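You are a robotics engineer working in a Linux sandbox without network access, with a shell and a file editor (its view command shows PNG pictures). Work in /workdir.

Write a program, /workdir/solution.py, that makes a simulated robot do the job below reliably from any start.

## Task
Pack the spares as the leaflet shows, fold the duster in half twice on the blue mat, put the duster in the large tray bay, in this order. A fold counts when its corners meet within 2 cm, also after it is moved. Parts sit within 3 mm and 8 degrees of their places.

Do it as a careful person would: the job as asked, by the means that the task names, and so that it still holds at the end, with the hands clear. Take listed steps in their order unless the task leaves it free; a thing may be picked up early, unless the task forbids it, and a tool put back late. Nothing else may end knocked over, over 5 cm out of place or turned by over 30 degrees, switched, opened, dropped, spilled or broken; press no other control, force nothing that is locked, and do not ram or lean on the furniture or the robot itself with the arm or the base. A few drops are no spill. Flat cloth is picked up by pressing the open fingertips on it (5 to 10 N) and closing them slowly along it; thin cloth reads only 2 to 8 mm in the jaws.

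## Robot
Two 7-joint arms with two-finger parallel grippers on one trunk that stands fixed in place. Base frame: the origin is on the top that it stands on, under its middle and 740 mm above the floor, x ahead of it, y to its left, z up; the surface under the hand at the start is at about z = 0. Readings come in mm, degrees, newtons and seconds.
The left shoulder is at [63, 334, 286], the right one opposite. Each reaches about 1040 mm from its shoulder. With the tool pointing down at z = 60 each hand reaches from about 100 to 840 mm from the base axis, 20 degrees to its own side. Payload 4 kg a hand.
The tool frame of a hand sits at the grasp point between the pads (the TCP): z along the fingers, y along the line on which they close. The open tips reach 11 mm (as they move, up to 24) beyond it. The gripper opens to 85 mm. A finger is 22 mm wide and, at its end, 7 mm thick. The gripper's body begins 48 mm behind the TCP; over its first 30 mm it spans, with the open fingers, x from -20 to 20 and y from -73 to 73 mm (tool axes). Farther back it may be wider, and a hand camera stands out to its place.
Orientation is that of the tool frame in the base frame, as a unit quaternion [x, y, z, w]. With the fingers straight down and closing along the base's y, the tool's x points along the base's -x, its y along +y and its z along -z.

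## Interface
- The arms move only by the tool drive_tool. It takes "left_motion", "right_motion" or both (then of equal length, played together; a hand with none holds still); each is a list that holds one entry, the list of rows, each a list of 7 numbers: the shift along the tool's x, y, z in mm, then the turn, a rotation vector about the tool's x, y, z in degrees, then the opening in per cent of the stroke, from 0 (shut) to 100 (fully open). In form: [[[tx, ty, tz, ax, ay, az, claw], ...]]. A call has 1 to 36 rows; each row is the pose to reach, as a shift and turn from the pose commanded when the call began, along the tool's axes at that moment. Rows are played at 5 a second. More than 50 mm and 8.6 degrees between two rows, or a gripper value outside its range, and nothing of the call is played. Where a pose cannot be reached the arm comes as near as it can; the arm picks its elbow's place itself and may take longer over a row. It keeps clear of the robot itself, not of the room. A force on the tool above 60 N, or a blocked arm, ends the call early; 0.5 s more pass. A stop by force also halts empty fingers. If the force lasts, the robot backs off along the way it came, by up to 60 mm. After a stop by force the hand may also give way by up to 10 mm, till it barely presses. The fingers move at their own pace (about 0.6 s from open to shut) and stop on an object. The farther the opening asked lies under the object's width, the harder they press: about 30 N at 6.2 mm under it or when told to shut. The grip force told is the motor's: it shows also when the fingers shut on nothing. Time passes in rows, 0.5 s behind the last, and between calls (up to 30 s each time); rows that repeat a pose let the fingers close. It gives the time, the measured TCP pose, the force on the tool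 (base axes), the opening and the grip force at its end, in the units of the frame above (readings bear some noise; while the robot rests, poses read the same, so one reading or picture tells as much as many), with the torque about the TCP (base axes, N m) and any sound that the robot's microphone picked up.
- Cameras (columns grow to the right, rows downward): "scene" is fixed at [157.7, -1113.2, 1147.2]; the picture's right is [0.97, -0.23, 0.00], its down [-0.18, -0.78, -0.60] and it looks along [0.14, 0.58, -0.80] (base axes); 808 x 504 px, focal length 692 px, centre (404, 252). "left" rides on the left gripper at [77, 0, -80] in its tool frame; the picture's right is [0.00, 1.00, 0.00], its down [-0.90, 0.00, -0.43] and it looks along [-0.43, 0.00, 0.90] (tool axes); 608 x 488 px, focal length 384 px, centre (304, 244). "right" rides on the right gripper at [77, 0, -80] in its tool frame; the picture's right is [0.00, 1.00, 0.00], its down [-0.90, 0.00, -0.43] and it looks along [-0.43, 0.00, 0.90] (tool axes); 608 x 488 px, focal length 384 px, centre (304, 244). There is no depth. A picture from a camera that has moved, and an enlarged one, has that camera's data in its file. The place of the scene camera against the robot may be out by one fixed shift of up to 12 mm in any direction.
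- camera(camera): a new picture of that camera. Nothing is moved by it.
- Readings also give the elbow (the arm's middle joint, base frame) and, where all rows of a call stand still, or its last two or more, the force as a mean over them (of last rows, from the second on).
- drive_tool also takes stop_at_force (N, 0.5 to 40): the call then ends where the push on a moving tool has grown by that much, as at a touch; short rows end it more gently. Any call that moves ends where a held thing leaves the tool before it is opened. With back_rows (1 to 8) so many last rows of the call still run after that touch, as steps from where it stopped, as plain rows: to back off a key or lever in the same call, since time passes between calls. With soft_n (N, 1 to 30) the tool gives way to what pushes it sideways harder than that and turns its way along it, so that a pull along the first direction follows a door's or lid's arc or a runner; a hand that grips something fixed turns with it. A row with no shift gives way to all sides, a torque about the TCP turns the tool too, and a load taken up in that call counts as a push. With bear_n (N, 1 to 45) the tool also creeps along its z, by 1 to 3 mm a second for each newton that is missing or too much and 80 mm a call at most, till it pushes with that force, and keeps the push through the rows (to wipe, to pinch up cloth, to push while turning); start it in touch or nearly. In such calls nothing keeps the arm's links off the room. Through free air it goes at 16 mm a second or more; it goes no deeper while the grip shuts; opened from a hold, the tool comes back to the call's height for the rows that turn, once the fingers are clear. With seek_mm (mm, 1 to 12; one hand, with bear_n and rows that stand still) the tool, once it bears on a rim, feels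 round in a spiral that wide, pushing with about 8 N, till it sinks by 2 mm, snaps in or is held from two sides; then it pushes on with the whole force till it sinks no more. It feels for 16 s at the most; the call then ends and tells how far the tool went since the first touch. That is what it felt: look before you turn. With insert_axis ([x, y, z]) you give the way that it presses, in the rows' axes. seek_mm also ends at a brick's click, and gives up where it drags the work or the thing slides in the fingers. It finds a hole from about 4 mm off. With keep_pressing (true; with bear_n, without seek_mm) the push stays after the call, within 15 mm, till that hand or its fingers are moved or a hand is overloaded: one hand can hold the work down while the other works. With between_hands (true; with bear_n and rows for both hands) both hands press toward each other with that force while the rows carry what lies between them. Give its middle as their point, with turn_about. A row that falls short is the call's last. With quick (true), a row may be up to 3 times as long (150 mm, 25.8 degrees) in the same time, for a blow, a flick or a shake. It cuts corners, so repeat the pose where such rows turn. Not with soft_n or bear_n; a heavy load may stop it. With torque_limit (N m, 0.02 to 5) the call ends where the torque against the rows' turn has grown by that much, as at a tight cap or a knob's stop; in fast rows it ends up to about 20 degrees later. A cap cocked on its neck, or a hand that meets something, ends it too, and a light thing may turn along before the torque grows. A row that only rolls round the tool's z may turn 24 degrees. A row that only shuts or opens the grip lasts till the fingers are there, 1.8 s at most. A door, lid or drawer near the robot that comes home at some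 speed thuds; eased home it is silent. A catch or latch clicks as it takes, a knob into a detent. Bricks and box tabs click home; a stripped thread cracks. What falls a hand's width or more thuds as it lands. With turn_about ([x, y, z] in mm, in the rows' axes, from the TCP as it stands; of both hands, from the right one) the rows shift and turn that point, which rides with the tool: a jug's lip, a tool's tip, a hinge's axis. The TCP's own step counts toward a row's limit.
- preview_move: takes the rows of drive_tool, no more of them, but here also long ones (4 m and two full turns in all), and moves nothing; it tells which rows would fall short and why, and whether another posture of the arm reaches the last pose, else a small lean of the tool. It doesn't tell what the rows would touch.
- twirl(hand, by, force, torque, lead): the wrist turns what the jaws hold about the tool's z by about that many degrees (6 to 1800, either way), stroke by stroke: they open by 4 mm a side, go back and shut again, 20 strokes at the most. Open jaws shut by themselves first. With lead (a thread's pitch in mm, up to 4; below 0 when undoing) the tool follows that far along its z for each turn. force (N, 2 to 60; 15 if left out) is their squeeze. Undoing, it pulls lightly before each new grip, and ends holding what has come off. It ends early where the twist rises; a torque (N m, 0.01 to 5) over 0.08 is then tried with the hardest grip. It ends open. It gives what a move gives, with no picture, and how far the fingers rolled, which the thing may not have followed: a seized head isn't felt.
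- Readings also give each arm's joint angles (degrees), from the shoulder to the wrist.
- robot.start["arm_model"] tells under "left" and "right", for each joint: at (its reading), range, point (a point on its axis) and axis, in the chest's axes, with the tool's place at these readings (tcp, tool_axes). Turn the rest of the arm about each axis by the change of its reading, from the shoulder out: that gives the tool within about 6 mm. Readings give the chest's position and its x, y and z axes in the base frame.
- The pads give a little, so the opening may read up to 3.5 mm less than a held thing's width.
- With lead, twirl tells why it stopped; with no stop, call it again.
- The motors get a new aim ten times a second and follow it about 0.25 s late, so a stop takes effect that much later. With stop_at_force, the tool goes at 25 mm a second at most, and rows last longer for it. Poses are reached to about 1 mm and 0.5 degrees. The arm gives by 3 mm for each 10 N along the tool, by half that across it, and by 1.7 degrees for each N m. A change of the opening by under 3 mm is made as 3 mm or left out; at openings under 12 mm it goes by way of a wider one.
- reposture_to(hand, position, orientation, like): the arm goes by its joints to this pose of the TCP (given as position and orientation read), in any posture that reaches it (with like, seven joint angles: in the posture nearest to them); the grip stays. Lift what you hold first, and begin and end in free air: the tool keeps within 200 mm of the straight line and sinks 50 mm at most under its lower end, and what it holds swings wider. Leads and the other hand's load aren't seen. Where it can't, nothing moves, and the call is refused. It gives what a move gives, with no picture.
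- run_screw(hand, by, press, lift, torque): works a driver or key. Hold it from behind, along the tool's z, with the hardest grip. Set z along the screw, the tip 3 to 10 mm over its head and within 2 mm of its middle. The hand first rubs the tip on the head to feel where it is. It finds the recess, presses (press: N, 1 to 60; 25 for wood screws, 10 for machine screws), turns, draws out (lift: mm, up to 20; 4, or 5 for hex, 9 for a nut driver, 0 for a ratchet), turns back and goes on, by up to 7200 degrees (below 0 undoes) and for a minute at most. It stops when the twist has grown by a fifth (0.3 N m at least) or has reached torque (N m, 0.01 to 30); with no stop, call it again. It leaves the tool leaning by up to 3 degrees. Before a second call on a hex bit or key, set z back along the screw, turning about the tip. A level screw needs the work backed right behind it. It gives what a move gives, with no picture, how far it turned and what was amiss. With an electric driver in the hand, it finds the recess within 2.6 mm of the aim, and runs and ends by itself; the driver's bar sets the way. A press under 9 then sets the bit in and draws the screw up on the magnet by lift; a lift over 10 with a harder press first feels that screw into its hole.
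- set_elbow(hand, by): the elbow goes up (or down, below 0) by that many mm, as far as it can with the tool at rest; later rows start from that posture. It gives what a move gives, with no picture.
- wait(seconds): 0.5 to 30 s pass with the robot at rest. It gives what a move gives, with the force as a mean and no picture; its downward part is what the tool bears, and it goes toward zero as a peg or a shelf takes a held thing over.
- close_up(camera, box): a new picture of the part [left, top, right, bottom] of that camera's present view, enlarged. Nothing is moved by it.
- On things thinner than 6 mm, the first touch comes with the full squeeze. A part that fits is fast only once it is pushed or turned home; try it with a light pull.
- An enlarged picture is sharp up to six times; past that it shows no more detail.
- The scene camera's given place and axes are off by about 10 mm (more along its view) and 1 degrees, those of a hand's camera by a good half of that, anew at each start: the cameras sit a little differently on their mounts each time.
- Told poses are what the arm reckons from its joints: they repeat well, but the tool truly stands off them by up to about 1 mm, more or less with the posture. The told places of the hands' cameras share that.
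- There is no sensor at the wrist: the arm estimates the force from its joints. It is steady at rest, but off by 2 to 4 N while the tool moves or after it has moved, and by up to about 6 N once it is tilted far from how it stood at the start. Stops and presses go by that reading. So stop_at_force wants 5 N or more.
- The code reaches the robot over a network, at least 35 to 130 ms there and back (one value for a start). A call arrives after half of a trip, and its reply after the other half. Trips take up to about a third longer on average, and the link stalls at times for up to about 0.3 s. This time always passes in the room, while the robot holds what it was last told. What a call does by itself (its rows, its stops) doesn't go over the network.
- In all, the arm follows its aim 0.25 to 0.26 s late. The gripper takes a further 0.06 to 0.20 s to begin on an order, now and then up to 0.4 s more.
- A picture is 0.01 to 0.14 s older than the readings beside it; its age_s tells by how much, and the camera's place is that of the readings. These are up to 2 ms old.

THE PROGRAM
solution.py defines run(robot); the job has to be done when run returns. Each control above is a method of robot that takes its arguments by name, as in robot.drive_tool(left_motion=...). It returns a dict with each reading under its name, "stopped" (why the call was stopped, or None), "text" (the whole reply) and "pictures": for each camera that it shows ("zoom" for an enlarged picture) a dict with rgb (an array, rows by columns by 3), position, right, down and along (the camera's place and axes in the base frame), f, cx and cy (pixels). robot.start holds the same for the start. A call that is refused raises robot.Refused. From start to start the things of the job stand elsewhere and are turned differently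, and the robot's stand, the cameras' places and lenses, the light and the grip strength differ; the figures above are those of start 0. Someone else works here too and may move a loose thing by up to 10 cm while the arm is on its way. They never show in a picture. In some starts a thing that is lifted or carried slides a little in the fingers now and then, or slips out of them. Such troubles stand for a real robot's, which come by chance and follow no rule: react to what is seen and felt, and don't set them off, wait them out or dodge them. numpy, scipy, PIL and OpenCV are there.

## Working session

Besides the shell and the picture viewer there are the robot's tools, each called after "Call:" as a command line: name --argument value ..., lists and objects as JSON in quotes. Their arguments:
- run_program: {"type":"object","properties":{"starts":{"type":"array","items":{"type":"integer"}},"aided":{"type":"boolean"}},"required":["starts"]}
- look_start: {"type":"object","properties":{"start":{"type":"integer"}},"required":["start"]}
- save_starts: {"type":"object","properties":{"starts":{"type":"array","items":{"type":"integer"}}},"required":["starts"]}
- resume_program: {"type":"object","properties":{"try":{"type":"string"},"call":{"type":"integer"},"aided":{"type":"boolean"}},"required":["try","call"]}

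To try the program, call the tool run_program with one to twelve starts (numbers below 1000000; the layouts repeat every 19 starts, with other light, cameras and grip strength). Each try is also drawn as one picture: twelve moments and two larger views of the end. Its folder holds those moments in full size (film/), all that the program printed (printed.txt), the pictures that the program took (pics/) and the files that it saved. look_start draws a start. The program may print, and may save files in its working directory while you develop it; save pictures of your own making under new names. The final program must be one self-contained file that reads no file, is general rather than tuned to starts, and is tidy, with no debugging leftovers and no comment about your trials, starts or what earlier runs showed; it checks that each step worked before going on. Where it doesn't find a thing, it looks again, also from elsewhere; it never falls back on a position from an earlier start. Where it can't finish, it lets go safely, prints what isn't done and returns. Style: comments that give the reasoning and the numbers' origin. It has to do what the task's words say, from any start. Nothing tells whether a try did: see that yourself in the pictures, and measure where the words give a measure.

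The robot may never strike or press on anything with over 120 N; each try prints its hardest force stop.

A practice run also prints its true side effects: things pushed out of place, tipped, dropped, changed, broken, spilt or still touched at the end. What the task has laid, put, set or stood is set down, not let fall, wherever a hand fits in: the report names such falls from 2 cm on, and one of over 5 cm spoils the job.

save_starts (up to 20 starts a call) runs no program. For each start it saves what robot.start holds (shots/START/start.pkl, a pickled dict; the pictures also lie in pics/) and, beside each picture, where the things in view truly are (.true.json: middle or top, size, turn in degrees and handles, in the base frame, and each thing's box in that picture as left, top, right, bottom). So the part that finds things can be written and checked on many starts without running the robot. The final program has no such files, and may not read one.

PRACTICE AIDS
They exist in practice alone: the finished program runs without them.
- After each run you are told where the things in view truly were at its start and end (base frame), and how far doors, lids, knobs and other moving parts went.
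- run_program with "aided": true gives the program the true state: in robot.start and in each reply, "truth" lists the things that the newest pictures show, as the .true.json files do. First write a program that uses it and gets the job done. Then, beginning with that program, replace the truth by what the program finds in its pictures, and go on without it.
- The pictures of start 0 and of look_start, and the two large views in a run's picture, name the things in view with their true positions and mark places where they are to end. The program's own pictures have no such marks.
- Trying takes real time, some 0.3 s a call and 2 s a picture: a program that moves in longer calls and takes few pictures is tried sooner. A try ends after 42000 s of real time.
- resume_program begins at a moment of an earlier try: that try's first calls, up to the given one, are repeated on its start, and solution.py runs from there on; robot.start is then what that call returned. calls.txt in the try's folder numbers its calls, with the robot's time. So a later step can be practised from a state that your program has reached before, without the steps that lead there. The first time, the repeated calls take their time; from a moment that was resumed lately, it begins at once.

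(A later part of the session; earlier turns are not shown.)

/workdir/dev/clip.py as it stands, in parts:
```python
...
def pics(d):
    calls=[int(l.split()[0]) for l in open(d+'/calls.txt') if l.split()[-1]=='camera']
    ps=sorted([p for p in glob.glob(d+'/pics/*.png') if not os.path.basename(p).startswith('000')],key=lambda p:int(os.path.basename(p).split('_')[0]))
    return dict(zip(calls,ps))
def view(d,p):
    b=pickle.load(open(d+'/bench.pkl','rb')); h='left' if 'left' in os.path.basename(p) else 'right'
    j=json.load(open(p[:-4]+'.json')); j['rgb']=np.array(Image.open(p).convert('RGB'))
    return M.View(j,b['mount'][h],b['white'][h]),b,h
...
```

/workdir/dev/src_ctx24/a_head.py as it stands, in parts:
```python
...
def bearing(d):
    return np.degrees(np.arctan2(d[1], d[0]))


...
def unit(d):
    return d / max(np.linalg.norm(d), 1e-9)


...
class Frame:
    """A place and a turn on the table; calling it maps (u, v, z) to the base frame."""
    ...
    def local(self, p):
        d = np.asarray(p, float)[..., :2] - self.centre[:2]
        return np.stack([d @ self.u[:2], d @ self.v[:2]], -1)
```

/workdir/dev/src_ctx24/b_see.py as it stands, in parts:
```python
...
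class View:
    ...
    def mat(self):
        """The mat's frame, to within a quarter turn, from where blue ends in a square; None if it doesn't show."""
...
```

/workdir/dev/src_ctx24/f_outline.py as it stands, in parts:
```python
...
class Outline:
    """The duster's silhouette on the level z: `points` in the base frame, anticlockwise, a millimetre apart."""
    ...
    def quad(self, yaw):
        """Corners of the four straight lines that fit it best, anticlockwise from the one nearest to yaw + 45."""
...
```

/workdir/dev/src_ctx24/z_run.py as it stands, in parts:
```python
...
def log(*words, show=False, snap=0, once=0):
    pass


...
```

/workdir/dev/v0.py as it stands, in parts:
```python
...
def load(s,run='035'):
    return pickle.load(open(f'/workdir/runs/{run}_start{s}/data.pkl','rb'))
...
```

```bash
cd /workdir && cat dev/mid.py; cat dev/mid2.py; cat dev/clip.py; timeout 300 python3 dev/mid2.py 2>&1 | tail -50 | cut -c1-170
```

```text
import sys; sys.path.insert(0,'/workdir/dev')
from clip import *
def cs(l): return np.array([[float(x) for x in m] for m in re.findall(r'(-?\d+),(-?\d+),(-?\d+)',l)])
R=[]
for d in sorted(glob.glob('runs/19[015789]_*')+glob.glob('runs/20*_*')):
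    if not os.path.exists(d+'/joints.txt'): continue
    L=open(d+'/log.txt').read().split('\n'); m=pics(d); num=lambda l:int(l[1:l.index(']')])
    for i in [i for i,l in enumerate(L) if ' FLAT ' in l]:
        seg=L[i:i+14]; g=lambda k:next((l for l in seg if k in l),'')
        F=cs(seg[0]); C=cs(g(' measure '))
        if len(C)<4 or len(F)<4 or d[5:8]<'195': continue
        c=max(k for k in m if k<=num(seg[0]) and 'scene' not in m[k]); v,b,h=view(d,m[c]); mat=M.Frame(*b['mat'])
        o=M.Outline(v,5)
        if o.area<.88*270**2: print('skip',d); continue
        q=o.quad(mat.yaw)
        w=re.findall(r", (\d+), ([\d.]+)\)",g('pinched'))[::-1]; way=[l for l in L[:i] if ' same ' in l or ' flip ' in l or 'unfold' in l]
        if not way: continue
        way=way[-1].split()[-1]; way=-1 if way=='-1' else 1
        for k in (0,1):
            fr=M.Frame((q[k]+q[3-k])/2+35*M.unit(q[1-k]-q[k]),M.bearing(q[k]-q[3-k])); x,y=fr.local(o.points).T
            far,near=(np.median(x[(abs(y)<25)&(s*x>100)]) for s in (1,-1)); lack=max(271-far+near,0); p=(far+near+way*lack/2)/2
            B,T=(C[0,1],C[1,1]) if k==0 else (C[3,1],C[2,1]); zn,zf=(F[0,2],F[1,2]) if k==0 else (F[3,2],F[2,2])
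            H,Tr,zh,zt,dh,dt=(T,B,zf,zn,far-p,p-near) if way>0 else (B,T,zn,zf,p-near,far-p)
            R.append((far-near,d[5:8],d.split('start')[1],'RL'[k],way,dh,dt,zh,zt,int(w[k][0]),float(w[k][1]),H-157,Tr-157))
print('len run start hand way | to held, to trailing | z held, trailing | tcp z, width | after: held half, trailing half')
for r in sorted(R): print('%.0f %s %3s %s %2d | %.0f %.0f | %2d %2d | %d %.1f | %3d %3d'%r, '*'*(r[10]>2.25))
pickle.dump(R,open('tmp/mid.pkl','wb'))
import sys; sys.path.insert(0,'/workdir/dev')
from clip import *
def cs(l): return np.array([[float(x) for x in m] for m in re.findall(r'(-?\d+),(-?\d+),(-?\d+)',l)])
R=[];E=[[],[],[],[]]
for d in sorted(glob.glob('runs/19[789]_*')+glob.glob('runs/20*_*')):
    L=open(d+'/log.txt').read().split('\n'); m=pics(d); num=lambda l:int(l[1:l.index(']')])
    J={int(l.split()[0]):[float(x) for x in l.replace('|',' ').replace(':',' ').split()[1:]] for l in open(d+'/joints.txt')}
    for i in [i for i,l in enumerate(L) if ' FLAT ' in l]:
        seg=L[i:i+14]; g=lambda k:next((l for l in seg if k in l),'')
        F=cs(seg[0]); C=cs(g(' measure '))
        if len(C)<4 or len(F)<4: continue
        c=max(k for k in m if k<=num(seg[0]) and 'scene' not in m[k]); v,b,h=view(d,m[c]); mat=M.Frame(*b['mat'])
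        o=M.Outline(v,5); q=o.quad(mat.yaw)
        for k,f in zip((3,0,1,2),F):
            if f[2]<=5 and o.misfit(q)[0][k]<4: E[k].append(mat.local(o.farthest(M.outward(q,k)))-f[:2])
        w=re.findall(r", (\d+), ([\d.]+)\)",g('pinched'))[::-1]; n=num(g('pinched'))
        for k in (0,1):
            a,bb=(F[0],F[1]) if k==0 else (F[3],F[2]); P=mat.local(J[n][10:13] if k==0 else J[n][:3]); P0=mat.local(J[n-1][10:13] if k==0 else J[n-1][:3])
            mR,mL=(F[0]+F[1])[:2]/2,(F[2]+F[3])[:2]/2; fr=M.Frame(mL,M.bearing(mR-mL)); p=fr.local(P)
            B,T=(C[0,1],C[1,1]) if k==0 else (C[3,1],C[2,1])
            R.append(('RL'[k],p[1],d[5:8],d.split('start')[1],np.linalg.norm(a-bb),a[2],bb[2],p[0] if k else np.linalg.norm(mR-mL)-p[0],*(P-P0),*P,fr.yaw,mat.centre[0],int(w[k][0]),float(w[k][1]),B-157,T-157))
for k in range(4): print(k,len(E[k]),np.median(E[k],0).round(1),np.std(E[k],0).round(1))
print('hand off | len znear zfar | inset | drift | place yaw stand | z w | B T')
for r in sorted(R):
    if r[4]>266: print('%s %4.1f %s %3s | %.0f %2d %2d | %2.0f | %4.1f %4.1f | %4.0f %3.0f %2.0f %3.0f | %d %.1f | %3d %3d'%r, '*'*(r[-3]>2.25))
import sys,glob,json,os,pickle,re,numpy as np,cv2
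sys.path.insert(0,'/workdir/dev'); import main as M
from PIL import Image
def pics(d):
    calls=[int(l.split()[0]) for l in open(d+'/calls.txt') if l.split()[-1]=='camera']
    ps=sorted([p for p in glob.glob(d+'/pics/*.png') if not os.path.basename(p).startswith('000')],key=lambda p:int(os.path.basename(p).split('_')[0]))
    return dict(zip(calls,ps))
def view(d,p):
    b=pickle.load(open(d+'/bench.pkl','rb')); h='left' if 'left' in os.path.basename(p) else 'right'
    j=json.load(open(p[:-4]+'.json')); j['rgb']=np.array(Image.open(p).convert('RGB'))
    return M.View(j,b['mount'][h],b['white'][h]),b,h
if __name__=='__main__':
  for d in [d for g in sys.argv[1].split(',') for d in sorted(glob.glob('/workdir/runs/'+g))]:
    m=pics(d); cs=sorted({int(l[1:l.index(']')]) for l in open(d+'/log.txt') if ' truth ' in l}); R=[]
    for c in cs[::max(len(cs)//10,1)]:
        if c not in m or 'scene' in m[c]: continue
        v,b,h=view(d,m[c]); o=(v.bg<-0.75)&(v.rg>0.3); w=(abs(v.bg+.4)<.15)&(abs(v.rg-.2)<.15)
        if o.sum()>3000 and h=='left': R.append((np.median(v.rg[o]),np.median(v.bg[o]),(v.rgb[o][:,0]>251).mean(),np.percentile(v.bg[w],3),np.percentile(v.rg[w],97),(v.rgb[w][:,0]>251).mean()))
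    if R: R=np.array(R); print(d[-11:],np.round(b['white']['left'],2),'rg %.2f..%.2f bg %.2f..%.2f clip %.2f | wood bg %.2f rg %.2f clip %.2f'%(R[:,0].min(),R[:,0].max(),R[:,1].min(),R[:,1].max(),R[:,2].max(),R[:,3].min(),R[:,4].max(),R[:,5].max()))
L  0.7 197  90 | 275 11  4 | 34 |  1.4 -1.4 |  -71  54  0 124 | 28 3.5 |  -2   0 *
L  0.7 198  44 | 272  4  3 | 41 |  1.4 -1.4 |  -73  57 -0 161 | 29 2.0 |  -1   1 
L  0.7 200 106 | 272  4  1 | 34 |  0.7 -0.7 |  -84  85 -4 125 | 28 2.0 |  -2   1 
L  0.9 197  94 | 270 16 17 | 32 |  0.7 -0.7 |  -81  77  0 126 | 28 2.0 |   0  -8 
L  1.2 200 100 | 270  7  9 | 35 |  0.7 -0.7 |  -58  97  0 158 | 28 4.0 |   1  -2 *
L  1.8 197  90 | 268  4 18 | 37 |  0.7 -0.7 |  -59  53  1 124 | 28 2.0 |  -9  -4 
L  1.9 199  58 | 266 12  9 | 33 |  0.0  0.0 |  -93  97 -4 124 | 29 4.9 |  -2 -10 *
L  2.1 200  96 | 268 19 14 | 29 |  0.7 -0.7 |  -70  57  2 122 | 28 2.0 |   1  -7 
L  2.1 197  89 | 271 16 15 | 32 |  1.4  0.0 |  -77  54 -0 123 | 29 2.1 |   1  -1 
L  2.4 197  91 | 269  9 15 | 38 |  0.7 -0.7 |  -77  59  0 125 | 28 2.0 |   0   0 
L  2.5 197  94 | 275  4  4 | 39 |  0.0  0.0 |  -68  86  2 126 | 28 2.0 |  10 -14 
L  2.6 200  98 | 270 17 18 | 30 |  1.4  1.4 |  -55  74  2 162 | 28 2.0 |   0  -1 
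R -5.2 197  90 | 267 19  8 | 26 | -1.4 -1.4 |  137  49  0 124 | 30 3.9 | -39 -47 *
R -4.8 200 101 | 272  7  4 | 19 | -0.7 -0.7 |  120  38 -4 160 | 30 2.0 | -20  -2 
R -4.6 198  47 | 271  4  2 | 30 |  0.7 -0.7 |  121  61  3 120 | 32 2.7 | -13  -3 *
R -4.2 197  86 | 266 19  6 | 31 | -0.7  2.1 |  101  95  1 123 | 29 1.9 |   3   1 
R -4.2 199  64 | 274  4  4 | 27 |  0.0  0.0 |  130  47 -0 121 | 30 9.6 | -20  -3 *
R -4.2 199  58 | 267 11  5 | 26 | -0.7 -2.1 |  110  76 -4 124 | 30 2.9 | -19 -18 *
R -3.8 198  54 | 275 12  4 | 29 | -0.7  0.7 |  130  51 -2 120 | 30 2.0 |  -1   0 
R -3.6 200 105 | 268  4 12 | 27 |  0.0  0.0 |  118  48 -1 123 | 30 2.0 | -12  -4 
R -2.9 197  85 | 276  8  1 | 30 |  0.0  0.0 |  132  69 -0 124 | 30 2.0 |   0   2 
R -2.7 198  52 | 275  4  1 | 34 | -0.7 -0.7 |  161  68 -2 121 | 30 1.9 |   0   2 
R -2.7 197  86 | 275  4  6 | 25 | -1.4 -1.4 |  120  49 -1 123 | 31 4.3 | -14   2 *
R -1.5 199  65 | 268  9  4 | 30 | -0.7  0.7 |  134  55  1 159 | 29 2.0 | -17  -5 
R -1.5 199  56 | 278  4  1 | 25 |  0.0  0.0 |  128  66 -2 122 | 30 6.6 | -14   0 *
R -1.3 200 103 | 269  4  1 | 27 | -0.7  0.7 |  136  71  3 161 | 28 4.0 | -21  -5 *
R -1.0 200  99 | 268 23 10 | 29 |  0.0  0.0 |  132  72  1 124 | 30 3.1 |  -1  -1 *
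R -0.8 198  48 | 278  7 11 | 26 |  0.7  0.7 |  127  59 -3 125 | 30 1.9 | -11  -6 
R -0.6 199  61 | 275  9  3 | 26 |  0.0 -1.4 |  129  63  3 125 | 30 2.1 |  -5   1 
R -0.5 198  51 | 274  4  2 | 32 | -0.7 -0.7 |  153 102 -3 122 | 29 2.0 |  -2   2 
R  0.1 200  95 | 269  4  4 | 24 |  0.7  0.7 |  128  59  0 161 | 29 1.7 | -26 -42 
R  0.7 197  90 | 274  4  8 | 23 |  0.0  0.0 |  148  54  1 124 | 30 4.3 | -17 -27 *
R  1.6 199  66 | 274  8  4 | 20 |  0.7  0.7 |  124  58 -1 126 | 30 3.2 | -18 -15 *
R  1.6 197  94 | 273  9 12 | 24 |  0.7 -0.7 |  122  59 -2 126 | 30 2.0 |  -8  -8 
R  1.6 197  94 | 272  4  1 | 27 |  0.0  0.0 |  126  79  0 126 | 30 2.0 |  -7   1 
R  3.0 199  62 | 268  9  6 | 40 |  0.7  2.1 |  116  80 -1 159 | 28 2.0 | -12  -7 
R  3.2 200  99 | 270  5 14 | 24 |  0.7  0.7 |   93  50  2 124 | 30 1.9 |  -9  -5 
R  3.7 197  93 | 267  4 14 | 32 |  0.7  0.7 |  131  57 -1 157 | 29 1.9 |   0  -8 
R  3.8 200 106 | 270 15  9 | 33 | -0.7  2.1 |  135  78 -0 125 | 30 6.5 | -24 -15 *
R  3.8 197  88 | 270  4 11 | 32 |  0.7  2.1 |  144  71  2 125 | 30 4.0 |  -6 -15 *
R  3.9 200  98 | 270  4 12 | 28 |  0.7 -0.7 |  150  83  2 162 | 28 2.9 |  -7  -3 *
R  3.9 198  44 | 275  5  3 | 34 |  0.0  0.0 |  127  59 -0 161 | 30 2.5 | -18 -17 *
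R  4.1 198  46 | 274  4  9 | 34 |  0.7  0.7 |  134  64 -5 158 | 29 2.1 |  -5  -5 
R  4.2 197  88 | 268  9  5 | 26 | -0.7 -0.7 |  121  61  0 125 | 30 2.0 | -19  -1 
R  4.4 197  91 | 269 23  4 | 23 | -0.7  0.7 |  130  61  0 125 | 29 8.0 | -21 -31 *
R  5.3 198  49 | 267  4  8 | 27 |  0.0  2.8 |  145  58 -3 122 | 30 6.4 |  -4 -28 *
R  5.3 197  88 | 271  4  1 | 30 |  0.7  3.5 |  143  74  3 125 | 30 3.2 | -21  -6 *
R  5.3 197  89 | 269  4 22 | 26 |  1.4  1.4 |  132  56 -0 123 | 30 2.1 |  -5 -12 
R  5.6 198  55 | 274  4  7 | 31 |  1.4  1.4 |  127  61 -2 160 | 30 2.1 |   8 -15 
R  7.0 200 100 | 274  4  2 | 33 |  0.0  0.0 |  131  66 -1 158 | 29 3.2 |  -4   3 *
```

```bash
cd /workdir && cat dev/src/f_outline.py
```

```text
# --------------------------------------------------------------------------- the duster's shape

TUCK = 15.0   # from this shortfall on, a corner that is tucked under is not got out by patting


class Corner:
    """A tip of the silhouette: where it is, the ways its two edges run, the angle between them, and
    how like a square corner of one flat layer it is (0 to 1). A place on a hem may stand in for the
    corner that lies `short` mm farther on."""

    def __init__(self, place, edges, angle, clean, short=0.0):
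        self.place, self.edges, self.angle, self.clean, self.short = place, edges, angle, clean, short

    def among(self, places):
        return any(np.hypot(*(self.place - p)[:2]) < 35 for p in places)


class Outline:
    """The duster's silhouette on the level z: `points` in the base frame, anticlockwise, a millimetre apart."""
    HALF = 400

    def __init__(self, view, z):
        self.view, self.frame = view, Frame(view.place, 0)
        cover = np.uint8(self.plan(view.colour("orange"), z) > 0.5)
        blobs = cv2.findContours(cv2.morphologyEx(cover, cv2.MORPH_OPEN, np.ones((3, 3), np.uint8)),
                                 cv2.RETR_EXTERNAL, cv2.CHAIN_APPROX_NONE)[0]
        blob = max(blobs, key=cv2.contourArea, default=None)
        self.area = 0.0 if blob is None else cv2.contourArea(blob)
        if self.area < 3500:   # the oil dropper has its colour too, but even a tight wad is larger
            self.area = 0.0
            return
        self.mask = cv2.drawContours(np.zeros_like(cover), [blob], 0, 1, -1) > 0
        ring = blob[:, 0, ::-1] - float(self.HALF)
        ring = ring if cv2.contourArea(np.float32(ring), oriented=True) > 0 else ring[::-1]
        ring = ndimage.gaussian_filter1d(ring, 1.2, axis=0, mode="wrap")
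        run = np.r_[0, np.cumsum(np.linalg.norm(np.diff(ring, axis=0), axis=1))]
        self.points = self.frame(*(np.interp(np.arange(run[-1]), run, x) for x in ring.T), z)
        self.middle = self.frame(*(np.argwhere(self.mask).mean(axis=0) - self.HALF), z)
        x, y = view.project(self.points).T
        # Shut fingers reach up to row 310 in the middle of the picture, their knuckles to row 420.
        self.whole = bool(np.all((abs(x - 304) < 298) & (y > 5) & (y < np.clip(250 + abs(x - 304), 304, 410))))
        # Where the cloth slopes, its nap shines pale; the edge of a layer casts a shadow.
        depth, light = (cv2.GaussianBlur(self.plan(image, z), (0, 0), 1.5) for image in (view.rg - view.bg, view.light))
        self.flat = self.mask & (depth > np.percentile(depth[self.mask], 85) - 0.22) & (np.hypot(*np.gradient(light)) < 0.02)

    def plan(self, image, z):
        return self.view.plan(image, self.frame, z, self.HALF, 1.0)

    def likeness(self, place, inward, angle, radius):
        """How well the cloth round `place` agrees with a flat wedge of that angle: overlap over union."""
        u, v = np.mgrid[-radius:radius + 1, -radius:radius + 1]
        near = np.hypot(u, v) < radius
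        wedge = near & (abs(wrap(bearing((u, v)) - inward)) < angle / 2)
        a, b = np.round(self.frame.local(place)).astype(int) + self.HALF
        mask, flat = (np.pad(m, radius)[a:a + len(u), b:b + len(u)] for m in (self.mask, self.flat))
        return (flat & wedge).sum() / (mask & near | wedge).sum()

    def corners(self):
        ahead, back = (np.roll(self.points, k, axis=0) - self.points for k in (-26, 26))
        angles = (bearing(back.T) - bearing(ahead.T)) % 360
        found = []
        for i in np.flatnonzero((angles == ndimage.minimum_filter1d(angles, 41, mode="wrap")) & (angles < 135)):
            ring = np.roll(self.points, -i, axis=0)
            found.append(Corner(ring[0], [unit(ring[40 * k] - ring[6 * k]) for k in (1, -1)], angles[i],
                                self.likeness(ring[0], bearing(ahead[i]) + angles[i] / 2, 90, 50)))
        return found

    def pairs(self):
        """Places that two hands might take: any two tips, or a clean corner and a place far along its hem.
        The corner at that hem's end is often doubled over, and only falls open if it is left free."""
        corners = self.corners()
        pairs = [(a, b) for a in corners for b in corners if a is not b]
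        for corner in (c for c in corners if c.clean > 0.6):
            ring = np.roll(self.points, -np.linalg.norm(self.points - corner.place, axis=1).argmin(), axis=0)
            for k in (1, -1):
                end, held = ring[240 * k % len(ring)], ring[220 * k % len(ring)]
                if np.linalg.norm(end - corner.place) > 232 and self.straight(corner.place, end):
                    back = unit(ring[190 * k] - end)
                    stand_in = Corner(end, [back], 180, self.likeness(held, bearing(back) - 90 * k, 180, 32), DUSTER - 240)
                    pairs += [(corner, stand_in), (stand_in, corner)]
        return pairs

    def farthest(self, way):
        return self.points[np.argmax(self.points @ way)]

    def straight(self, a, b):
        """Whether the silhouette runs straight from a to b."""
        along = a + np.linspace(0.1, 0.9, 17)[:, None] * (b - a)
        return np.linalg.norm(along[:, None] - self.points, axis=2).min(axis=1).max() < 12

    def edge(self, near, inward):
        """The place by `near` where a finger that comes along `inward` meets the silhouette."""
        way = Frame(near, bearing(inward))
        x, y = way.local(self.points).T
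        met = x[(abs(y) < 11) & (abs(x) < 45)]
        return way(np.median(met) if len(met) else 0.0, 0, near[2])

    def quad(self, yaw):
        """Corners of the four straight lines that fit it best, anticlockwise from the one nearest to yaw + 45."""
        centre, _, turn = cv2.minAreaRect(np.float32(self.points[:, :2]))
        lines = []
        for k in range(4):
            side = Frame(centre, yaw + wrap(turn - yaw, 90) + 90 * k)
            x, y = side.local(self.points).T
            on = self.points[(x > 0.5 * x.max()) & (abs(y) < 0.75 * abs(y).max()), :2]
            dx, dy, x0, y0 = cv2.fitLine(np.float32(on), cv2.DIST_L1, 0, 0.01, 0.001).ravel()
            lines.append((dy, -dx, dx * y0 - dy * x0))
        meets = np.cross(lines, np.roll(lines, -1, axis=0))
        return np.c_[meets[:, :2] / meets[:, 2:], np.full(4, self.points[0, 2])]

    def misfit(self, quad):
        """How far each corner of the quad is from the silhouette, and the silhouette at worst from its sides."""
        sides = np.float32(quad[:, :2])
        return (np.linalg.norm(quad[:, None] - self.points, axis=2).min(axis=1),
                max(abs(cv2.pointPolygonTest(sides, (float(x), float(y)), True)) for x, y, _ in self.points[::3]))

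    def curled(self, corner, short):
        """Whether a corner that is `short` of its place is curled up. Its hem then shows as a line some 7 per cent
        darker than the cloth round it, where one that is tucked under leaves only soft shades of 3 per cent."""
        view, frame = self.view, Frame(corner, 0)
        cover = np.uint8(view.plan(view.colour("orange"), frame, corner[2], 70, 1.0) > 0.5)
        inner = cv2.erode(cover, cv2.getStructuringElement(cv2.MORPH_ELLIPSE, (7, 7)))
        dark = darkness(view.plan(view.light + view.rg, frame, corner[2], 70, 1.0), inner, 3.5, 0.8)
        return np.sort(dark[np.hypot(*np.mgrid[-70:71, -70:71]) < 2 * short + 10])[-8:].mean() > 0.05

    def tucked(self, quad):
        """Whether one of these corners is tucked well under: it is blunt, and no hem shows on it."""
        tips = [corner.place for corner in self.corners() if corner.angle < 110]
        return any(short > TUCK and not self.curled(corner, short) and all(np.linalg.norm(tip - corner) > short + 10 for tip in tips)
                   for corner, short in zip(quad, self.misfit(quad)[0]))


def darkness(light, mask, wide, fine):
    """Within the mask: how much darker each place, blurred by `fine`, is than its surroundings, blurred by `wide`."""
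    mask = np.float32(mask)
    wide, fine = (cv2.GaussianBlur(light * mask, (0, 0), s) / (cv2.GaussianBlur(mask, (0, 0), s) + 1e-6) for s in (wide, fine))
    return (wide - fine) * mask


def layers_at(view, frame):
    """Of a stack that fills the quarter u, v < 0 of `frame`: the corner of its top layer, and the corner
    that shows farthest from it, each as (u, v). The edge of a layer shows on the next one as a thin dark line."""
    half, step = 70, 0.5
    blobs, _ = ndimage.label(view.plan(view.colour("orange"), frame, frame.centre[2] + 7, half, step) > 0.5)
    cover = np.uint8(blobs == np.bincount(blobs.ravel(), blobs.ravel() > 0).argmax())   # not the amber spares beside it
    inner = cv2.erode(cover, np.ones((7, 7), np.uint8))
    dark = darkness(view.plan(view.light + view.rg / 2, frame, frame.centre[2] + 7, half, step), inner, 5, 1)
    # Averaged along either hem, the line has no gaps where the layers touch, and the grain is down to 0.005.
    lines = np.max([ndimage.gaussian_filter(dark, blur) for blur in ((9, 0), (0, 9))], axis=0)
    marks, _ = ndimage.label(lines > 0.019, np.ones((3, 3)))
    spans = np.array([0] + [np.hypot(a.stop - a.start, b.stop - b.start) * step for a, b in ndimage.find_objects(marks)])
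    free = (cover > 0) & (spans[marks] < 18)
    # Rays from well inside end where the top layer does.
    ways, reach = np.array([heading(a)[:2] for a in np.arange(0, 91)]), np.arange(0, 100, step)
    cells = (-48 + ways[:, None] * reach[:, None] + half) / step
    ends = ndimage.median_filter(reach[ndimage.map_coordinates(free, cells.T, order=0).argmin(axis=0)], 5)
    rim = -48 + ways * ends[:, None]
    cloth = np.argwhere(cover) * step - half
    top, tips = rim[rim.sum(axis=1).argmax()], cloth[(cloth @ [[1, 1, 0.4], [0.4, 1, 1]]).argmax(axis=0)]
    return top, tips[np.linalg.norm(tips - top, axis=1).argmax()]


def lengths(quad):
    """Of a quad's sides: far, left, near, right."""
    return np.linalg.norm(quad - np.roll(quad, -1, axis=0), axis=1)


def outward(quad, k):
    """The way that halves a quad's corner."""
    return unit(unit(quad[k] - quad[k ^ 1]) + unit(quad[k] - quad[3 - k]))
```

```bash
cd /workdir && grep -n "def fit_mount" -A28 dev/src/b_see.py; grep -n "class View" -A50 dev/src/b_see.py; grep -n "def mat_edge" -A26 dev/src/b_see.py; ls runs/200_start95/pics | head -30; timeout 300 python3 dev/mid2.py 2>&1 | head -4
```

```text
253:def fit_mount(views, misses, frame, mount):
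254-    """Bundle adjustment: the camera's error on its mount and a thing's frame that together explain
255-    where it showed. `misses(frame)` gives what is left unexplained, in pixels."""
256-    def residuals(x):
257-        for view in views:
258-            view.set_mount(x[:6])
259-        # Weak priors: a mount is out by about 6 mm (more along the view) and 0.6 degrees; marks are read to 0.3 px.
260-        return np.concatenate(misses(Frame(x[6:8], x[8])) + [0.3 * x[:6] / (6, 6, 15, 0.6, 0.6, 0.6)])
261-
262-    x = least_squares(residuals, np.r_[mount, frame.centre[:2], frame.yaw], method="lm").x
263-    x = least_squares(residuals, x, loss="soft_l1", f_scale=0.4).x
264-    return x[:6], Frame(x[6:8], x[8]), float(np.median(np.abs(residuals(x)[:-6])))
265-
266-
267-def fit_pose(spare, views, known, colour, seeds, floor, rounds=9, crowd=1500):
268-    """Foot, rotation and quality (0 to 1) of a part that may lie any way: a crowd of guesses, each
269-    with its stretch of that `colour` at one of `seeds`, is bred toward the pose whose surface best covers
270-    its colours in all views. `known(view)` masks what else may have those colours."""
271-    rng = np.random.default_rng(0)
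272-    proofs = []
273-    for view in views:
274-        proof = np.array([2 * view.colour(band[0]) - 1 for band in spare.bands])
275-        proofs.append(np.pad(np.where(known(view) & (proof > 0), 0.2 * proof, proof), ((0, 0), (1, 1), (1, 1))))
276-    pivot = spare.skin[spare.colours == colour, 2].mean() * UP
277-    telling = (spare.colours == spare.colour) | (spare.colours == "copper")
278-
279-    def rate(places, turns):
280-        matrices = turns.as_matrix().transpose(0, 2, 1)
281-        points, normals = places[:, None] + (spare.skin - pivot) @ matrices, spare.normals @ matrices
9:class View:
10-    """A hand camera's picture with its corrected pose and white-balanced colour ratios."""
11-
12-    def __init__(self, picture, mount=np.zeros(6), white=np.ones(3)):
13-        self.rgb = np.asarray(picture["rgb"], np.float32)
14-        self.f = picture["f"]
15-        self.middle = np.array([picture["cx"], picture["cy"]]) - 0.5
16-        axes = np.array([picture[k] for k in ("right", "down", "along")], float).T
17-        self.told = np.array(picture["position"], float), Rotation.from_matrix(axes).as_matrix()
18-        self.set_mount(mount)
19-        self.set_white(white)
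20-
21-    def set_mount(self, mount):
22-        place, axes = self.told
23-        self.place = place + axes @ mount[:3]
24-        self.axes = axes @ Rotation.from_rotvec(mount[3:], degrees=True).as_matrix()
25-
26-    def set_white(self, white):
27-        # Log ratios don't change with exposure or shade; the 6 counts tame the grain in the dark.
28-        logs = np.log(cv2.GaussianBlur(self.rgb, (0, 0), 0.7) / np.float32(white) + 6)
29-        self.rg, self.bg = logs[..., 0] - logs[..., 1], logs[..., 2] - logs[..., 1]
30-        self.light = logs[..., 1]
31-        self.maps = {}
32-
33-    def project(self, points):
34-        q = (np.asarray(points, float) - self.place) @ self.axes
35-        return q[..., :2] / np.maximum(q[..., 2:], 1.0) * self.f + self.middle
36-
37-    def hit(self, pixels, z):
38-        """Where the rays of these pixels meet the level z."""
39-        n = (np.asarray(pixels, float) - self.middle) / self.f
40-        rays = np.concatenate([n, np.ones_like(n[..., :1])], -1) @ self.axes.T
41-        return self.place + rays * ((z - self.place[2]) / np.minimum(rays[..., 2:], -1e-3))
42-
43-    def plan(self, image, frame, z, half, step, outside=0.0):
44-        """`image` redrawn as a map of the level z: index [i, j] is (u, v) = (i, j) * step - half."""
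45-        g = np.arange(-half, half + step / 2, step)
46-        px = self.project(frame(g[:, None], g[None, :], z)).astype(np.float32)
47-        return cv2.remap(image, px[..., 0], px[..., 1], cv2.INTER_LINEAR, borderValue=outside)
48-
49-    def colour(self, name):
50-        """How much each pixel has that colour, 0 to 1. The limits lie midway between the colour
51-        and what surrounds it: wood has rg 0.23 and bg -0.39, the tray 0 and 0, the mat -0.28 and 0.24."""
52-        if name not in self.maps:
53-            rg, bg = self.rg, self.bg
54-            rule = {
55-                "red": lambda: soft(rg - 0.6, 0.4) * soft(bg + 0.55, 0.15),
56-                "green": lambda: soft(-0.22 - rg, 0.4) * soft(-0.18 - bg, 0.15),
57-                "blue": lambda: soft(bg - 0.3, 0.35),
58-                "yellow": lambda: soft(-0.74 - bg, 0.45) * soft(0.36 - rg, 0.1),
59-                "amber": lambda: soft(rg - bg - 0.95, 0.4) * soft(0.56 - rg, 0.1) * soft(rg - 0.2, 0.1),
242:    def mat_edge(self, side, reach):
243-        """Pixels of the mat's edge that the frame `side` points at, wherever wood adjoins it."""
244-        along, out = np.meshgrid(np.arange(-180, 181, 15), np.arange(-reach, reach + 0.1, 0.5), indexing="ij")
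245-        px = self.project(side(MAT_HALF + out, along, MAT_TOP)).astype(np.float32)
246-        blue, wood, red = (cv2.remap(image, px[..., 0], px[..., 1], cv2.INTER_LINEAR)
247-                           for image in (self.colour("mat"), self.colour("wood"), self.rgb[..., 0].copy()))
248-        clear = (blue[:, :3].mean(axis=1) > 0.8) & (wood[:, -3:].mean(axis=1) > 0.4)
249-        rise = np.maximum(np.gradient(red, axis=1), 0) ** 3 + 1e-9
250-        return self.project(side(MAT_HALF + (rise * out).sum(axis=1) / rise.sum(axis=1), along[:, 0], MAT_TOP))[clear]
251-
252-
253-def fit_mount(views, misses, frame, mount):
254-    """Bundle adjustment: the camera's error on its mount and a thing's frame that together explain
255-    where it showed. `misses(frame)` gives what is left unexplained, in pixels."""
256-    def residuals(x):
257-        for view in views:
258-            view.set_mount(x[:6])
259-        # Weak priors: a mount is out by about 6 mm (more along the view) and 0.6 degrees; marks are read to 0.3 px.
260-        return np.concatenate(misses(Frame(x[6:8], x[8])) + [0.3 * x[:6] / (6, 6, 15, 0.6, 0.6, 0.6)])
261-
262-    x = least_squares(residuals, np.r_[mount, frame.centre[:2], frame.yaw], method="lm").x
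263-    x = least_squares(residuals, x, loss="soft_l1", f_scale=0.4).x
264-    return x[:6], Frame(x[6:8], x[8]), float(np.median(np.abs(residuals(x)[:-6])))
265-
266-
267-def fit_pose(spare, views, known, colour, seeds, floor, rounds=9, crowd=1500):
268-    """Foot, rotation and quality (0 to 1) of a part that may lie any way: a crowd of guesses, each
000_left.json
000_left.png
000_right.json
000_right.png
000_scene.json
000_scene.png
005_right.json
005_right.png
008_right.json
008_right.png
010_right.json
010_right.png
012_right.json
012_right.png
015_right.json
015_right.png
018_right.json
018_right.png
022_left.json
022_left.png
024_left.json
024_left.png
026_left.json
026_left.png
029_left.json
029_left.png
031_left.json
031_left.png
034_left.json
034_left.png
0 12 [-1.5 -0.7] [1.7 3.8]
1 10 [ 1.5 -0.1] [2.6 6.2]
2 16 [0.9 2.6] [3.7 2.6]
3 19 [-1.2  1.8] [3.3 2.1]
```

```bash
cd /workdir && ls runs/200_start95 shots | head -50; ls shots/0 shots/0/pics 2>/dev/null; python3 - <<'E'
import json,glob,pickle,numpy as np,os
f=glob.glob('shots/0/pics/*scene*.true.json')
print(f); T=json.load(open(f[0]))
T=T if isinstance(T,list) else T.get('things',T)
for t in T:
    if 'mat' in t['name'] or 'tray' in t['name'] or 'leaf' in t['name']: print(t)
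E
head -c 1500 runs/200_start95/printed.txt; grep -h "calibrated" runs/200_*/log.txt | cut -c1-150
```

```text
runs/200_start95:
bench.pkl
calls.txt
film
film.png
joints.txt
log.txt
pics
printed.txt
solution.py

shots:
0
1
10
11
12
13
14
15
16
17
18
2
3
4
5
6
7
8
9
shots/0:
pics
start.pkl

shots/0/pics:
000_left.json
000_left.png
000_left.true.json
000_right.json
000_right.png
000_right.true.json
000_scene.json
000_scene.png
000_scene.true.json
['shots/0/pics/000_scene.true.json']
{'name': 'spares tray', 'centre': [389.0, -438.0, 12.0], 'size': [226.0, 330.0, 24.0], 'yaw': -45.0, 'tilt': 0, 'foot_top_z': [0.0, 24.0], 'box': [356, 222, 545, 408]}
{'name': 'blue mat', 'top': [159.0, -202.0, 3.0], 'size': [380.0, 380.0], 'yaw': -45.0}
{'name': 'large tray bay', 'top': [344.0, -483.0, 4.0], 'size': [218.0, 196.0], 'yaw': -45.0}
{'name': 'leaflet', 'centre': [567.0, -94.0, 133.0], 'size': [420.0, 193.0, 265.0], 'yaw': -63.0, 'tilt': 0, 'foot_top_z': [0.0, 265.0], 'box': [400, 42, 609, 246]}
The duster is not folded neatly enough.
An attempt at the duster broke off: practice limit.
An attempt at the duster broke off: practice limit.
An attempt at the duster broke off: practice limit.
An attempt at the duster broke off: practice limit.
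Not done: the duster is not folded and put away (it does not lie in the bay with its corners together).
[14] calibrated right [-0.4  3.4 -3.5 -0.   0.2 -0.1] 23 0.12 [ 389.9 -436.8    0. ] -45.35
[27] calibrated left [ 2.4 -2.8 -1.4 -0.2 -0.   0.5] 251 0.2 [ 158.4 -199.     0. ] -45.07
[14] calibrated right [  0.2  -0.4 -16.4  -0.   -0.3  -0. ] 23 0.22 [ 390.9 -437.9    0. ] -45.17
[27] calibrated left [ 0.1  5.6 -5.3  0.7  0.7  0.7] 239 0.23 [ 160.3 -200.8    0. ] -44.97
[14] calibrated right [ 3.8 -0.9  1.1  0.2 -0.4 -0.3] 23 0.13 [ 355.4 -402.4    0. ] -44.96
[27] calibrated left [-3.8  5.  -2.   0.4 -0.3  0.6] 213 0.12 [ 125.2 -164.9    0. ] -44.99
[14] calibrated right [-0.7 -1.6  4.2  0.1 -0.4  0.4] 23 0.17 [ 389.3 -438.1    0. ] -45.21
[27] calibrated left [ 5.   2.1 -9.3 -0.4 -0.1 -0.2] 244 0.12 [ 160.8 -202.4    0. ] -44.95
[14] calibrated right [ 2.1  1.8 12.3 -0.2  0.1  0.2] 23 0.12 [ 353.6 -403.     0. ] -44.86
[27] calibrated left [-4.2  5.7 -3.9 -0.2  0.3  1.2] 214 0.1 [ 123.3 -168.7    0. ] -45.03
[14] calibrated right [ 1.6 -0.1  8.3 -0.2 -0.5  0.6] 23 0.25 [ 353.2 -401.2    0. ] -45.66
[27] calibrated left [-0.2  9.5 12.6  0.4 -0.1 -0. ] 210 0.14 [ 122.7 -164.7    0. ] -45.01
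[14] calibrated right [-1.4 -0.   1.9  0.3 -0.2 -0.2] 23 0.15 [ 355.1 -403.1    0. ] -45
[27] calibrated left [-6.7  1.6 -2.4  0.3  0.2 -0.3] 221 0.1 [ 125.3 -165.7    0. ] -45.01
[14] calibrated right [ 2.  -1.9 -0.3 -0.2  1.  -0. ] 23 0.17 [ 389.3 -438.4    0. ] -45.11
[27] calibrated left [ 3.6  2.7 12.3 -0.2  0.6  0.2] 237 0.1 [ 160.8 -202.8    0. ] -44.98
[14] calibrated right [-8.5  0.6 -2.4  0.4  0.4  0.6] 23 0.16 [ 354.4 -401.5    0. ] -44.96
[27] calibrated left [-1.7  0.8 -2.3  0.2  0.5 -0. ] 219 0.19 [ 121.6 -165.     0. ] -44.96
[14] calibrated right [-6.7 -1.4 -0.1  0.1  0.3  0.5] 23 0.11 [ 389.1 -437.1    0. ] -45.5
[27] calibrated left [  8.7  -5.5 -15.7   0.2  -0.4  -0.6] 254 0.12 [ 158.7 -200.4    0. ] -44.99
[14] calibrated right [ 3.1  9.2  7.5  0.2 -0.  -1.2] 23 0.44 [ 390.3 -437.8    0. ] -44.56
[27] calibrated left [-1.9  3.7 -8.8  0.3 -0.4 -0.6] 252 0.29 [ 161.7 -200.9    0. ] -44.88
[14] calibrated right [-0.5 -1.1 -5.4 -1.  -0.3  0. ] 23 0.2 [ 354.9 -401.5    0. ] -45.23
[27] calibrated left [-2.  -1.5 -4.3  0.1  0.7 -0.6] 218 0.15 [ 124.  -163.5    0. ] -44.93
```

```bash
cd /workdir && cat > dev/mid4.py <<'E'
import sys; sys.path.insert(0,'/workdir/dev')
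from clip import *
def cs(l): return np.array([[float(x) for x in m] for m in re.findall(r'(-?\d+),(-?\d+),(-?\d+)',l)])
for d in sorted(glob.glob('runs/19[789]_*')+glob.glob('runs/20*_*')):
    L=open(d+'/log.txt').read().split('\n'); m=pics(d); num=lambda l:int(l[1:l.index(']')])
    J={int(l.split()[0]):[float(x) for x in l.replace('|',' ').replace(':',' ').split()[1:]] for l in open(d+'/joints.txt')}
    for i in [i for i,l in enumerate(L) if ' FLAT ' in l]:
        seg=L[i:i+14]; g=lambda k:next((l for l in seg if k in l),'')
        F=cs(seg[0]); C=cs(g(' measure '))
        if len(C)<4 or len(F)<4: continue
        c=max(k for k in m if k<=num(seg[0]) and 'scene' not in m[k]); v,b,h=view(d,m[c]); mat=M.Frame(*b['mat'])
        o=M.Outline(v,5); q=o.quad(mat.yaw); n=num(g('pinched')); s=f"{d[5:8]} {d.split('start')[1]:>3}"
        way=[l for l in L[:i] if ' same ' in l or ' flip ' in l or 'unfold' in l or ' tail ' in l]; way=-1 if way and way[-1].split()[-1]=='-1' else 1
        s+=' %2d'%way
        for k in (0,1):
            fr=M.Frame((q[k]+q[3-k])/2+35*M.unit(q[1-k]-q[k]),M.bearing(q[k]-q[3-k])); x,y=fr.local(o.points).T
            far,near=(np.median(x[(abs(y)<25)&(sg*x>100)]) for sg in (1,-1))
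            a,bb=(F[0],F[1]) if k==0 else (F[3],F[2]); tn,tf=(fr.local(mat(*p[:2]))[0] for p in (a,bb))
            P=fr.local(J[n][10:13] if k==0 else J[n][:3])[0]
            s+=' | %s len %3.0f/%3.0f z %2d %2d near %4.1f far %4.1f est %4.1f exec %4.1f'%('RL'[k],far-near,tf-tn,a[2],bb[2],near-tn,far-tf,(far+near-tn-tf)/2,P-(far+near+way*max(271-far+near,0)/2)/2)
        print(s)
E
timeout 400 python3 dev/mid4.py
```

```text
197  85  1 | R len 272/276 z  8  1 near  0.1 far -4.4 est -2.2 exec  0.1 | L len 266/271 z  4  1 near -2.2 far -7.5 est -4.8 exec -0.5
197  86  1 | R len 274/275 z  4  6 near -0.7 far -1.3 est -1.0 exec -1.8 | L len 266/262 z  4  4 near -2.8 far  1.1 est -0.9 exec -1.7
197  86 -1 | R len 270/266 z 19  6 near -8.2 far -3.9 est -6.1 exec  2.1 | L len 274/263 z 15  1 near -11.7 far -0.9 est -6.3 exec -0.4
197  87 -1 | R len 264/265 z  4  4 near  9.1 far  8.7 est  8.9 exec  3.2 | L len 259/256 z  4 14 near -2.4 far  0.8 est -0.8 exec  0.3
197  87 -1 | R len 260/254 z  4  3 near -2.6 far  3.6 est  0.5 exec -0.3 | L len 271/274 z  4  6 near  4.4 far  1.0 est  2.7 exec -1.7
197  88 -1 | R len 258/268 z  9  5 near 12.4 far  3.0 est  7.7 exec  0.6 | L len 271/265 z 21 21 near -1.4 far  5.0 est  1.8 exec -2.0
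197  88  1 | R len 270/271 z  4  1 near  2.9 far  1.5 est  2.2 exec  3.1 | L len 274/271 z 21 11 near -1.8 far  2.0 est  0.1 exec -1.5
197  88 -1 | R len 274/270 z  4 11 near  0.2 far  4.2 est  2.2 exec  1.9 | L len 260/262 z  4  4 near  5.6 far  3.0 est  4.3 exec  0.3
197  88  1 | R len 275/259 z 22 14 near -10.4 far  5.3 est -2.6 exec  4.8 | L len 262/272 z  4  5 near  1.9 far -8.3 est -3.2 exec  0.7
197  89 -1 | R len 273/268 z  4 22 near  2.4 far  7.5 est  5.0 exec  1.1 | L len 274/271 z 16 15 near -0.1 far  2.6 est  1.2 exec  0.1
197  89 -1 | R len 273/264 z 17 12 near -7.0 far  1.8 est -2.6 exec -1.0 | L len 274/262 z 24  4 near -8.6 far  2.7 est -3.0 exec -1.3
197  89  1 | R len 260/236 z 23 20 near -19.1 far  4.3 est -7.4 exec  0.7 | L len 274/267 z 20 17 near -3.6 far  3.6 est -0.0 exec -0.7
197  90 -1 | R len 273/266 z 19  8 near -6.7 far  0.4 est -3.1 exec -2.6 | L len 266/275 z 11  4 near  7.5 far -1.4 est  3.0 exec -0.3
197  90 -1 | R len 268/274 z  4  8 near  2.9 far -3.0 est -0.1 exec  0.5 | L len 272/267 z  4 18 near  3.0 far  7.6 est  5.3 exec -2.1
197  91 -1 | R len 266/268 z 23  4 near  4.3 far  2.1 est  3.2 exec  2.1 | L len 268/269 z  9 15 near  5.1 far  4.5 est  4.8 exec -1.4
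197  91 -1 | R len 268/260 z 18  9 near -4.8 far  2.7 est -1.0 exec -2.1 | L len 269/264 z  5 18 near  2.9 far  8.5 est  5.7 exec -0.3
197  93 -1 | R len 272/267 z  4 14 near  1.7 far  6.5 est  4.1 exec  0.9 | L len 262/264 z  4 13 near  1.6 far -0.7 est  0.4 exec -2.8
197  94  1 | R len 272/272 z  4  1 near -0.4 far -0.6 est -0.5 exec  1.4 | L len 272/270 z 16 17 near  2.0 far  3.6 est  2.8 exec -1.5
197  94  1 | R len 264/264 z  9  6 near  1.9 far  1.6 est  1.7 exec  0.5 | L len 275/275 z  4  4 near  0.8 far  0.6 est  0.7 exec  1.8
197  94  1 | R len 274/273 z  9 12 near  0.9 far  1.8 est  1.3 exec  0.3 | L len 255/258 z  4  7 near -0.3 far -2.8 est -1.6 exec -0.2
198  44 -1 | R len 272/275 z  5  3 near  3.6 far  0.9 est  2.2 exec  1.4 | L len 272/272 z  4  3 near -0.1 far  0.2 est  0.1 exec -0.8
198  45  1 | R len 266/260 z  5 17 near  1.0 far  6.6 est  3.8 exec  0.8 | L len 269/273 z 16  1 near  0.8 far -4.0 est -1.6 exec -0.4
198  46  1 | R len 278/274 z  4  9 near  1.7 far  5.4 est  3.5 exec  2.2 | L len 271/272 z  4  1 near -1.5 far -2.2 est -1.8 exec -0.0
198  47 -1 | R len 270/271 z  4  2 near -3.3 far -4.1 est -3.7 exec -0.5 | L len 273/262 z 28  4 near -11.8 far -1.2 est -6.5 exec -0.9
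198  48  1 | R len 273/278 z  7 11 near  1.8 far -2.8 est -0.5 exec  0.9 | L len 271/270 z 19 14 near -4.7 far -3.7 est -4.2 exec -1.4
198  49 -1 | R len 261/267 z  4  8 near  8.3 far  2.5 est  5.4 exec  2.9 | L len 258/262 z  4  4 near  0.3 far -3.5 est -1.6 exec -1.1
198  51  1 | R len 274/274 z  4  2 near -1.6 far -2.3 est -1.9 exec -0.9 | L len 245/226 z  4  1 near  0.3 far 19.6 est 10.0 exec  0.7
198  52 -1 | R len 275/275 z  4  1 near -1.4 far -1.1 est -1.2 exec -0.6 | L len 268/272 z  4  1 near -0.2 far -4.6 est -2.4 exec -1.6
198  53 -1 | R len 263/262 z  4 11 near  4.0 far  5.0 est  4.5 exec  1.2 | L len 258/263 z  5  4 near  8.5 far  3.0 est  5.7 exec  0.2
198  54 -1 | R len 275/275 z 12  4 near -1.9 far -1.9 est -1.9 exec -1.1 | L len 261/258 z  4  4 near -4.6 far -1.9 est -3.3 exec -1.5
198  55 -1 | R len 277/274 z  4  7 near  2.8 far  5.3 est  4.1 exec  2.6 | L len 264/259 z  4  4 near -1.1 far  3.6 est  1.2 exec -3.7
199  56  1 | R len 274/278 z  4  1 near -0.5 far -4.0 est -2.2 exec  1.2 | L len 267/270 z 13  6 near -2.0 far -5.5 est -3.7 exec  0.4
199  58  1 | R len 261/266 z 11  5 near -0.7 far -6.3 est -3.5 exec -3.0 | L len 271/266 z 12  9 near  0.2 far  5.0 est  2.6 exec -0.0
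199  59  1 | R len 260/245 z 10  1 near -4.2 far 11.0 est  3.4 exec  1.2 | L len 270/272 z 10 20 near -1.0 far -2.7 est -1.8 exec -2.9
199  61 -1 | R len 274/275 z  9  3 near -0.9 far -1.6 est -1.2 exec  0.0 | L len 261/264 z 11  4 near  1.5 far -1.2 est  0.1 exec -0.3
199  62  1 | R len 274/268 z  9  6 near -2.8 far  3.4 est  0.3 exec  1.8 | L len 267/270 z  4 11 near -1.5 far -4.5 est -3.0 exec  0.2
199  64 -1 | R len 270/274 z  4  4 near -0.7 far -4.6 est -2.7 exec  0.2 | L len 273/270 z 18 15 near -2.0 far  1.5 est -0.3 exec -1.6
199  65 -1 | R len 265/268 z  9  4 near -0.6 far -3.1 est -1.9 exec  0.7 | L len 273/273 z 13 18 near  2.6 far  2.6 est  2.6 exec -1.6
199  66 -1 | R len 270/274 z  8  4 near  4.6 far -0.3 est  2.2 exec  1.1 | L len 265/255 z  4  3 near -10.5 far -1.1 est -5.8 exec -1.7
199  67 -1 | R len 274/262 z 12  4 near -10.0 far  2.1 est -4.0 exec  2.9 | L len 270/270 z  4  4 near  2.1 far  1.9 est  2.0 exec -1.8
200 100 -1 | R len 268/274 z  4  2 near  9.7 far  4.1 est  6.9 exec  1.2 | L len 261/254 z  4 15 near -1.5 far  5.6 est  2.1 exec  0.5
200 100  1 | R len 262/254 z  5 26 near -0.2 far  8.4 est  4.1 exec  0.9 | L len 274/270 z  7  9 near -0.3 far  3.2 est  1.5 exec -0.8
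200 101 -1 | R len 261/272 z  7  4 near  3.9 far -6.8 est -1.4 exec -0.5 | L len 260/258 z 16 12 near  2.0 far  4.1 est  3.1 exec -1.9
200 103 -1 | R len 260/258 z  7 24 near  7.4 far  9.5 est  8.5 exec -1.1 | L len 260/260 z  4  4 near -0.8 far -0.3 est -0.6 exec -0.2
200 103  1 | R len 265/269 z  4  1 near -1.2 far -5.9 est -3.5 exec  0.8 | L len 271/270 z  4  4 near -1.9 far -1.0 est -1.5 exec -0.4
200 104  1 | R len 269/264 z 22  9 near -12.1 far -6.6 est -9.4 exec  0.3 | L len 271/257 z  4  1 near -4.5 far  9.7 est  2.6 exec  1.5
200 105 -1 | R len 260/268 z  4 12 near  6.0 far -1.9 est  2.0 exec -0.8 | L len 260/260 z 17 14 near  1.5 far  2.2 est  1.8 exec -1.2
200 106  1 | R len 267/252 z 13  1 near -10.8 far  3.6 est -3.6 exec  3.5 | L len 270/272 z  4  1 near  1.8 far -0.4 est  0.7 exec -0.3
200 106  1 | R len 276/270 z 15  9 near -3.7 far  1.8 est -0.9 exec  4.0 | L len 267/263 z 17 14 near -6.8 far -2.3 est -4.5 exec -0.4
200  95 -1 | R len 271/269 z  4  4 near -1.1 far  1.2 est  0.1 exec  0.1 | L len 262/249 z  4  4 near -1.6 far 11.0 est  4.7 exec -0.2
200  96 -1 | R len 259/253 z  7  4 near -6.0 far  0.1 est -2.9 exec  1.8 | L len 265/268 z 19 14 near  6.8 far  4.1 est  5.5 exec -1.0
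200  96  1 | R len 270/261 z  4 14 near -0.5 far  8.1 est  3.8 exec  0.7 | L len 262/249 z 23 21 near -5.6 far  7.6 est  1.0 exec  0.3
200  97  1 | R len 268/265 z 12  2 near -0.2 far  2.3 est  1.1 exec  0.8 | L len 262/261 z  4  2 near  0.8 far  1.6 est  1.2 exec  1.2
200  98  1 | R len 273/270 z  4 12 near  3.5 far  6.5 est  5.0 exec -0.5 | L len 273/270 z 17 18 near  1.7 far  4.4 est  3.1 exec -0.6
200  99  1 | R len 265/268 z 23 10 near -1.8 far -5.1 est -3.4 exec  0.7 | L len 266/260 z  5 20 near  1.0 far  7.5 est  4.3 exec -0.9
200  99 -1 | R len 272/270 z  5 14 near  1.8 far  3.5 est  2.7 exec  1.6 | L len 264/255 z 19  6 near -8.4 far  0.4 est -4.0 exec -1.5
```

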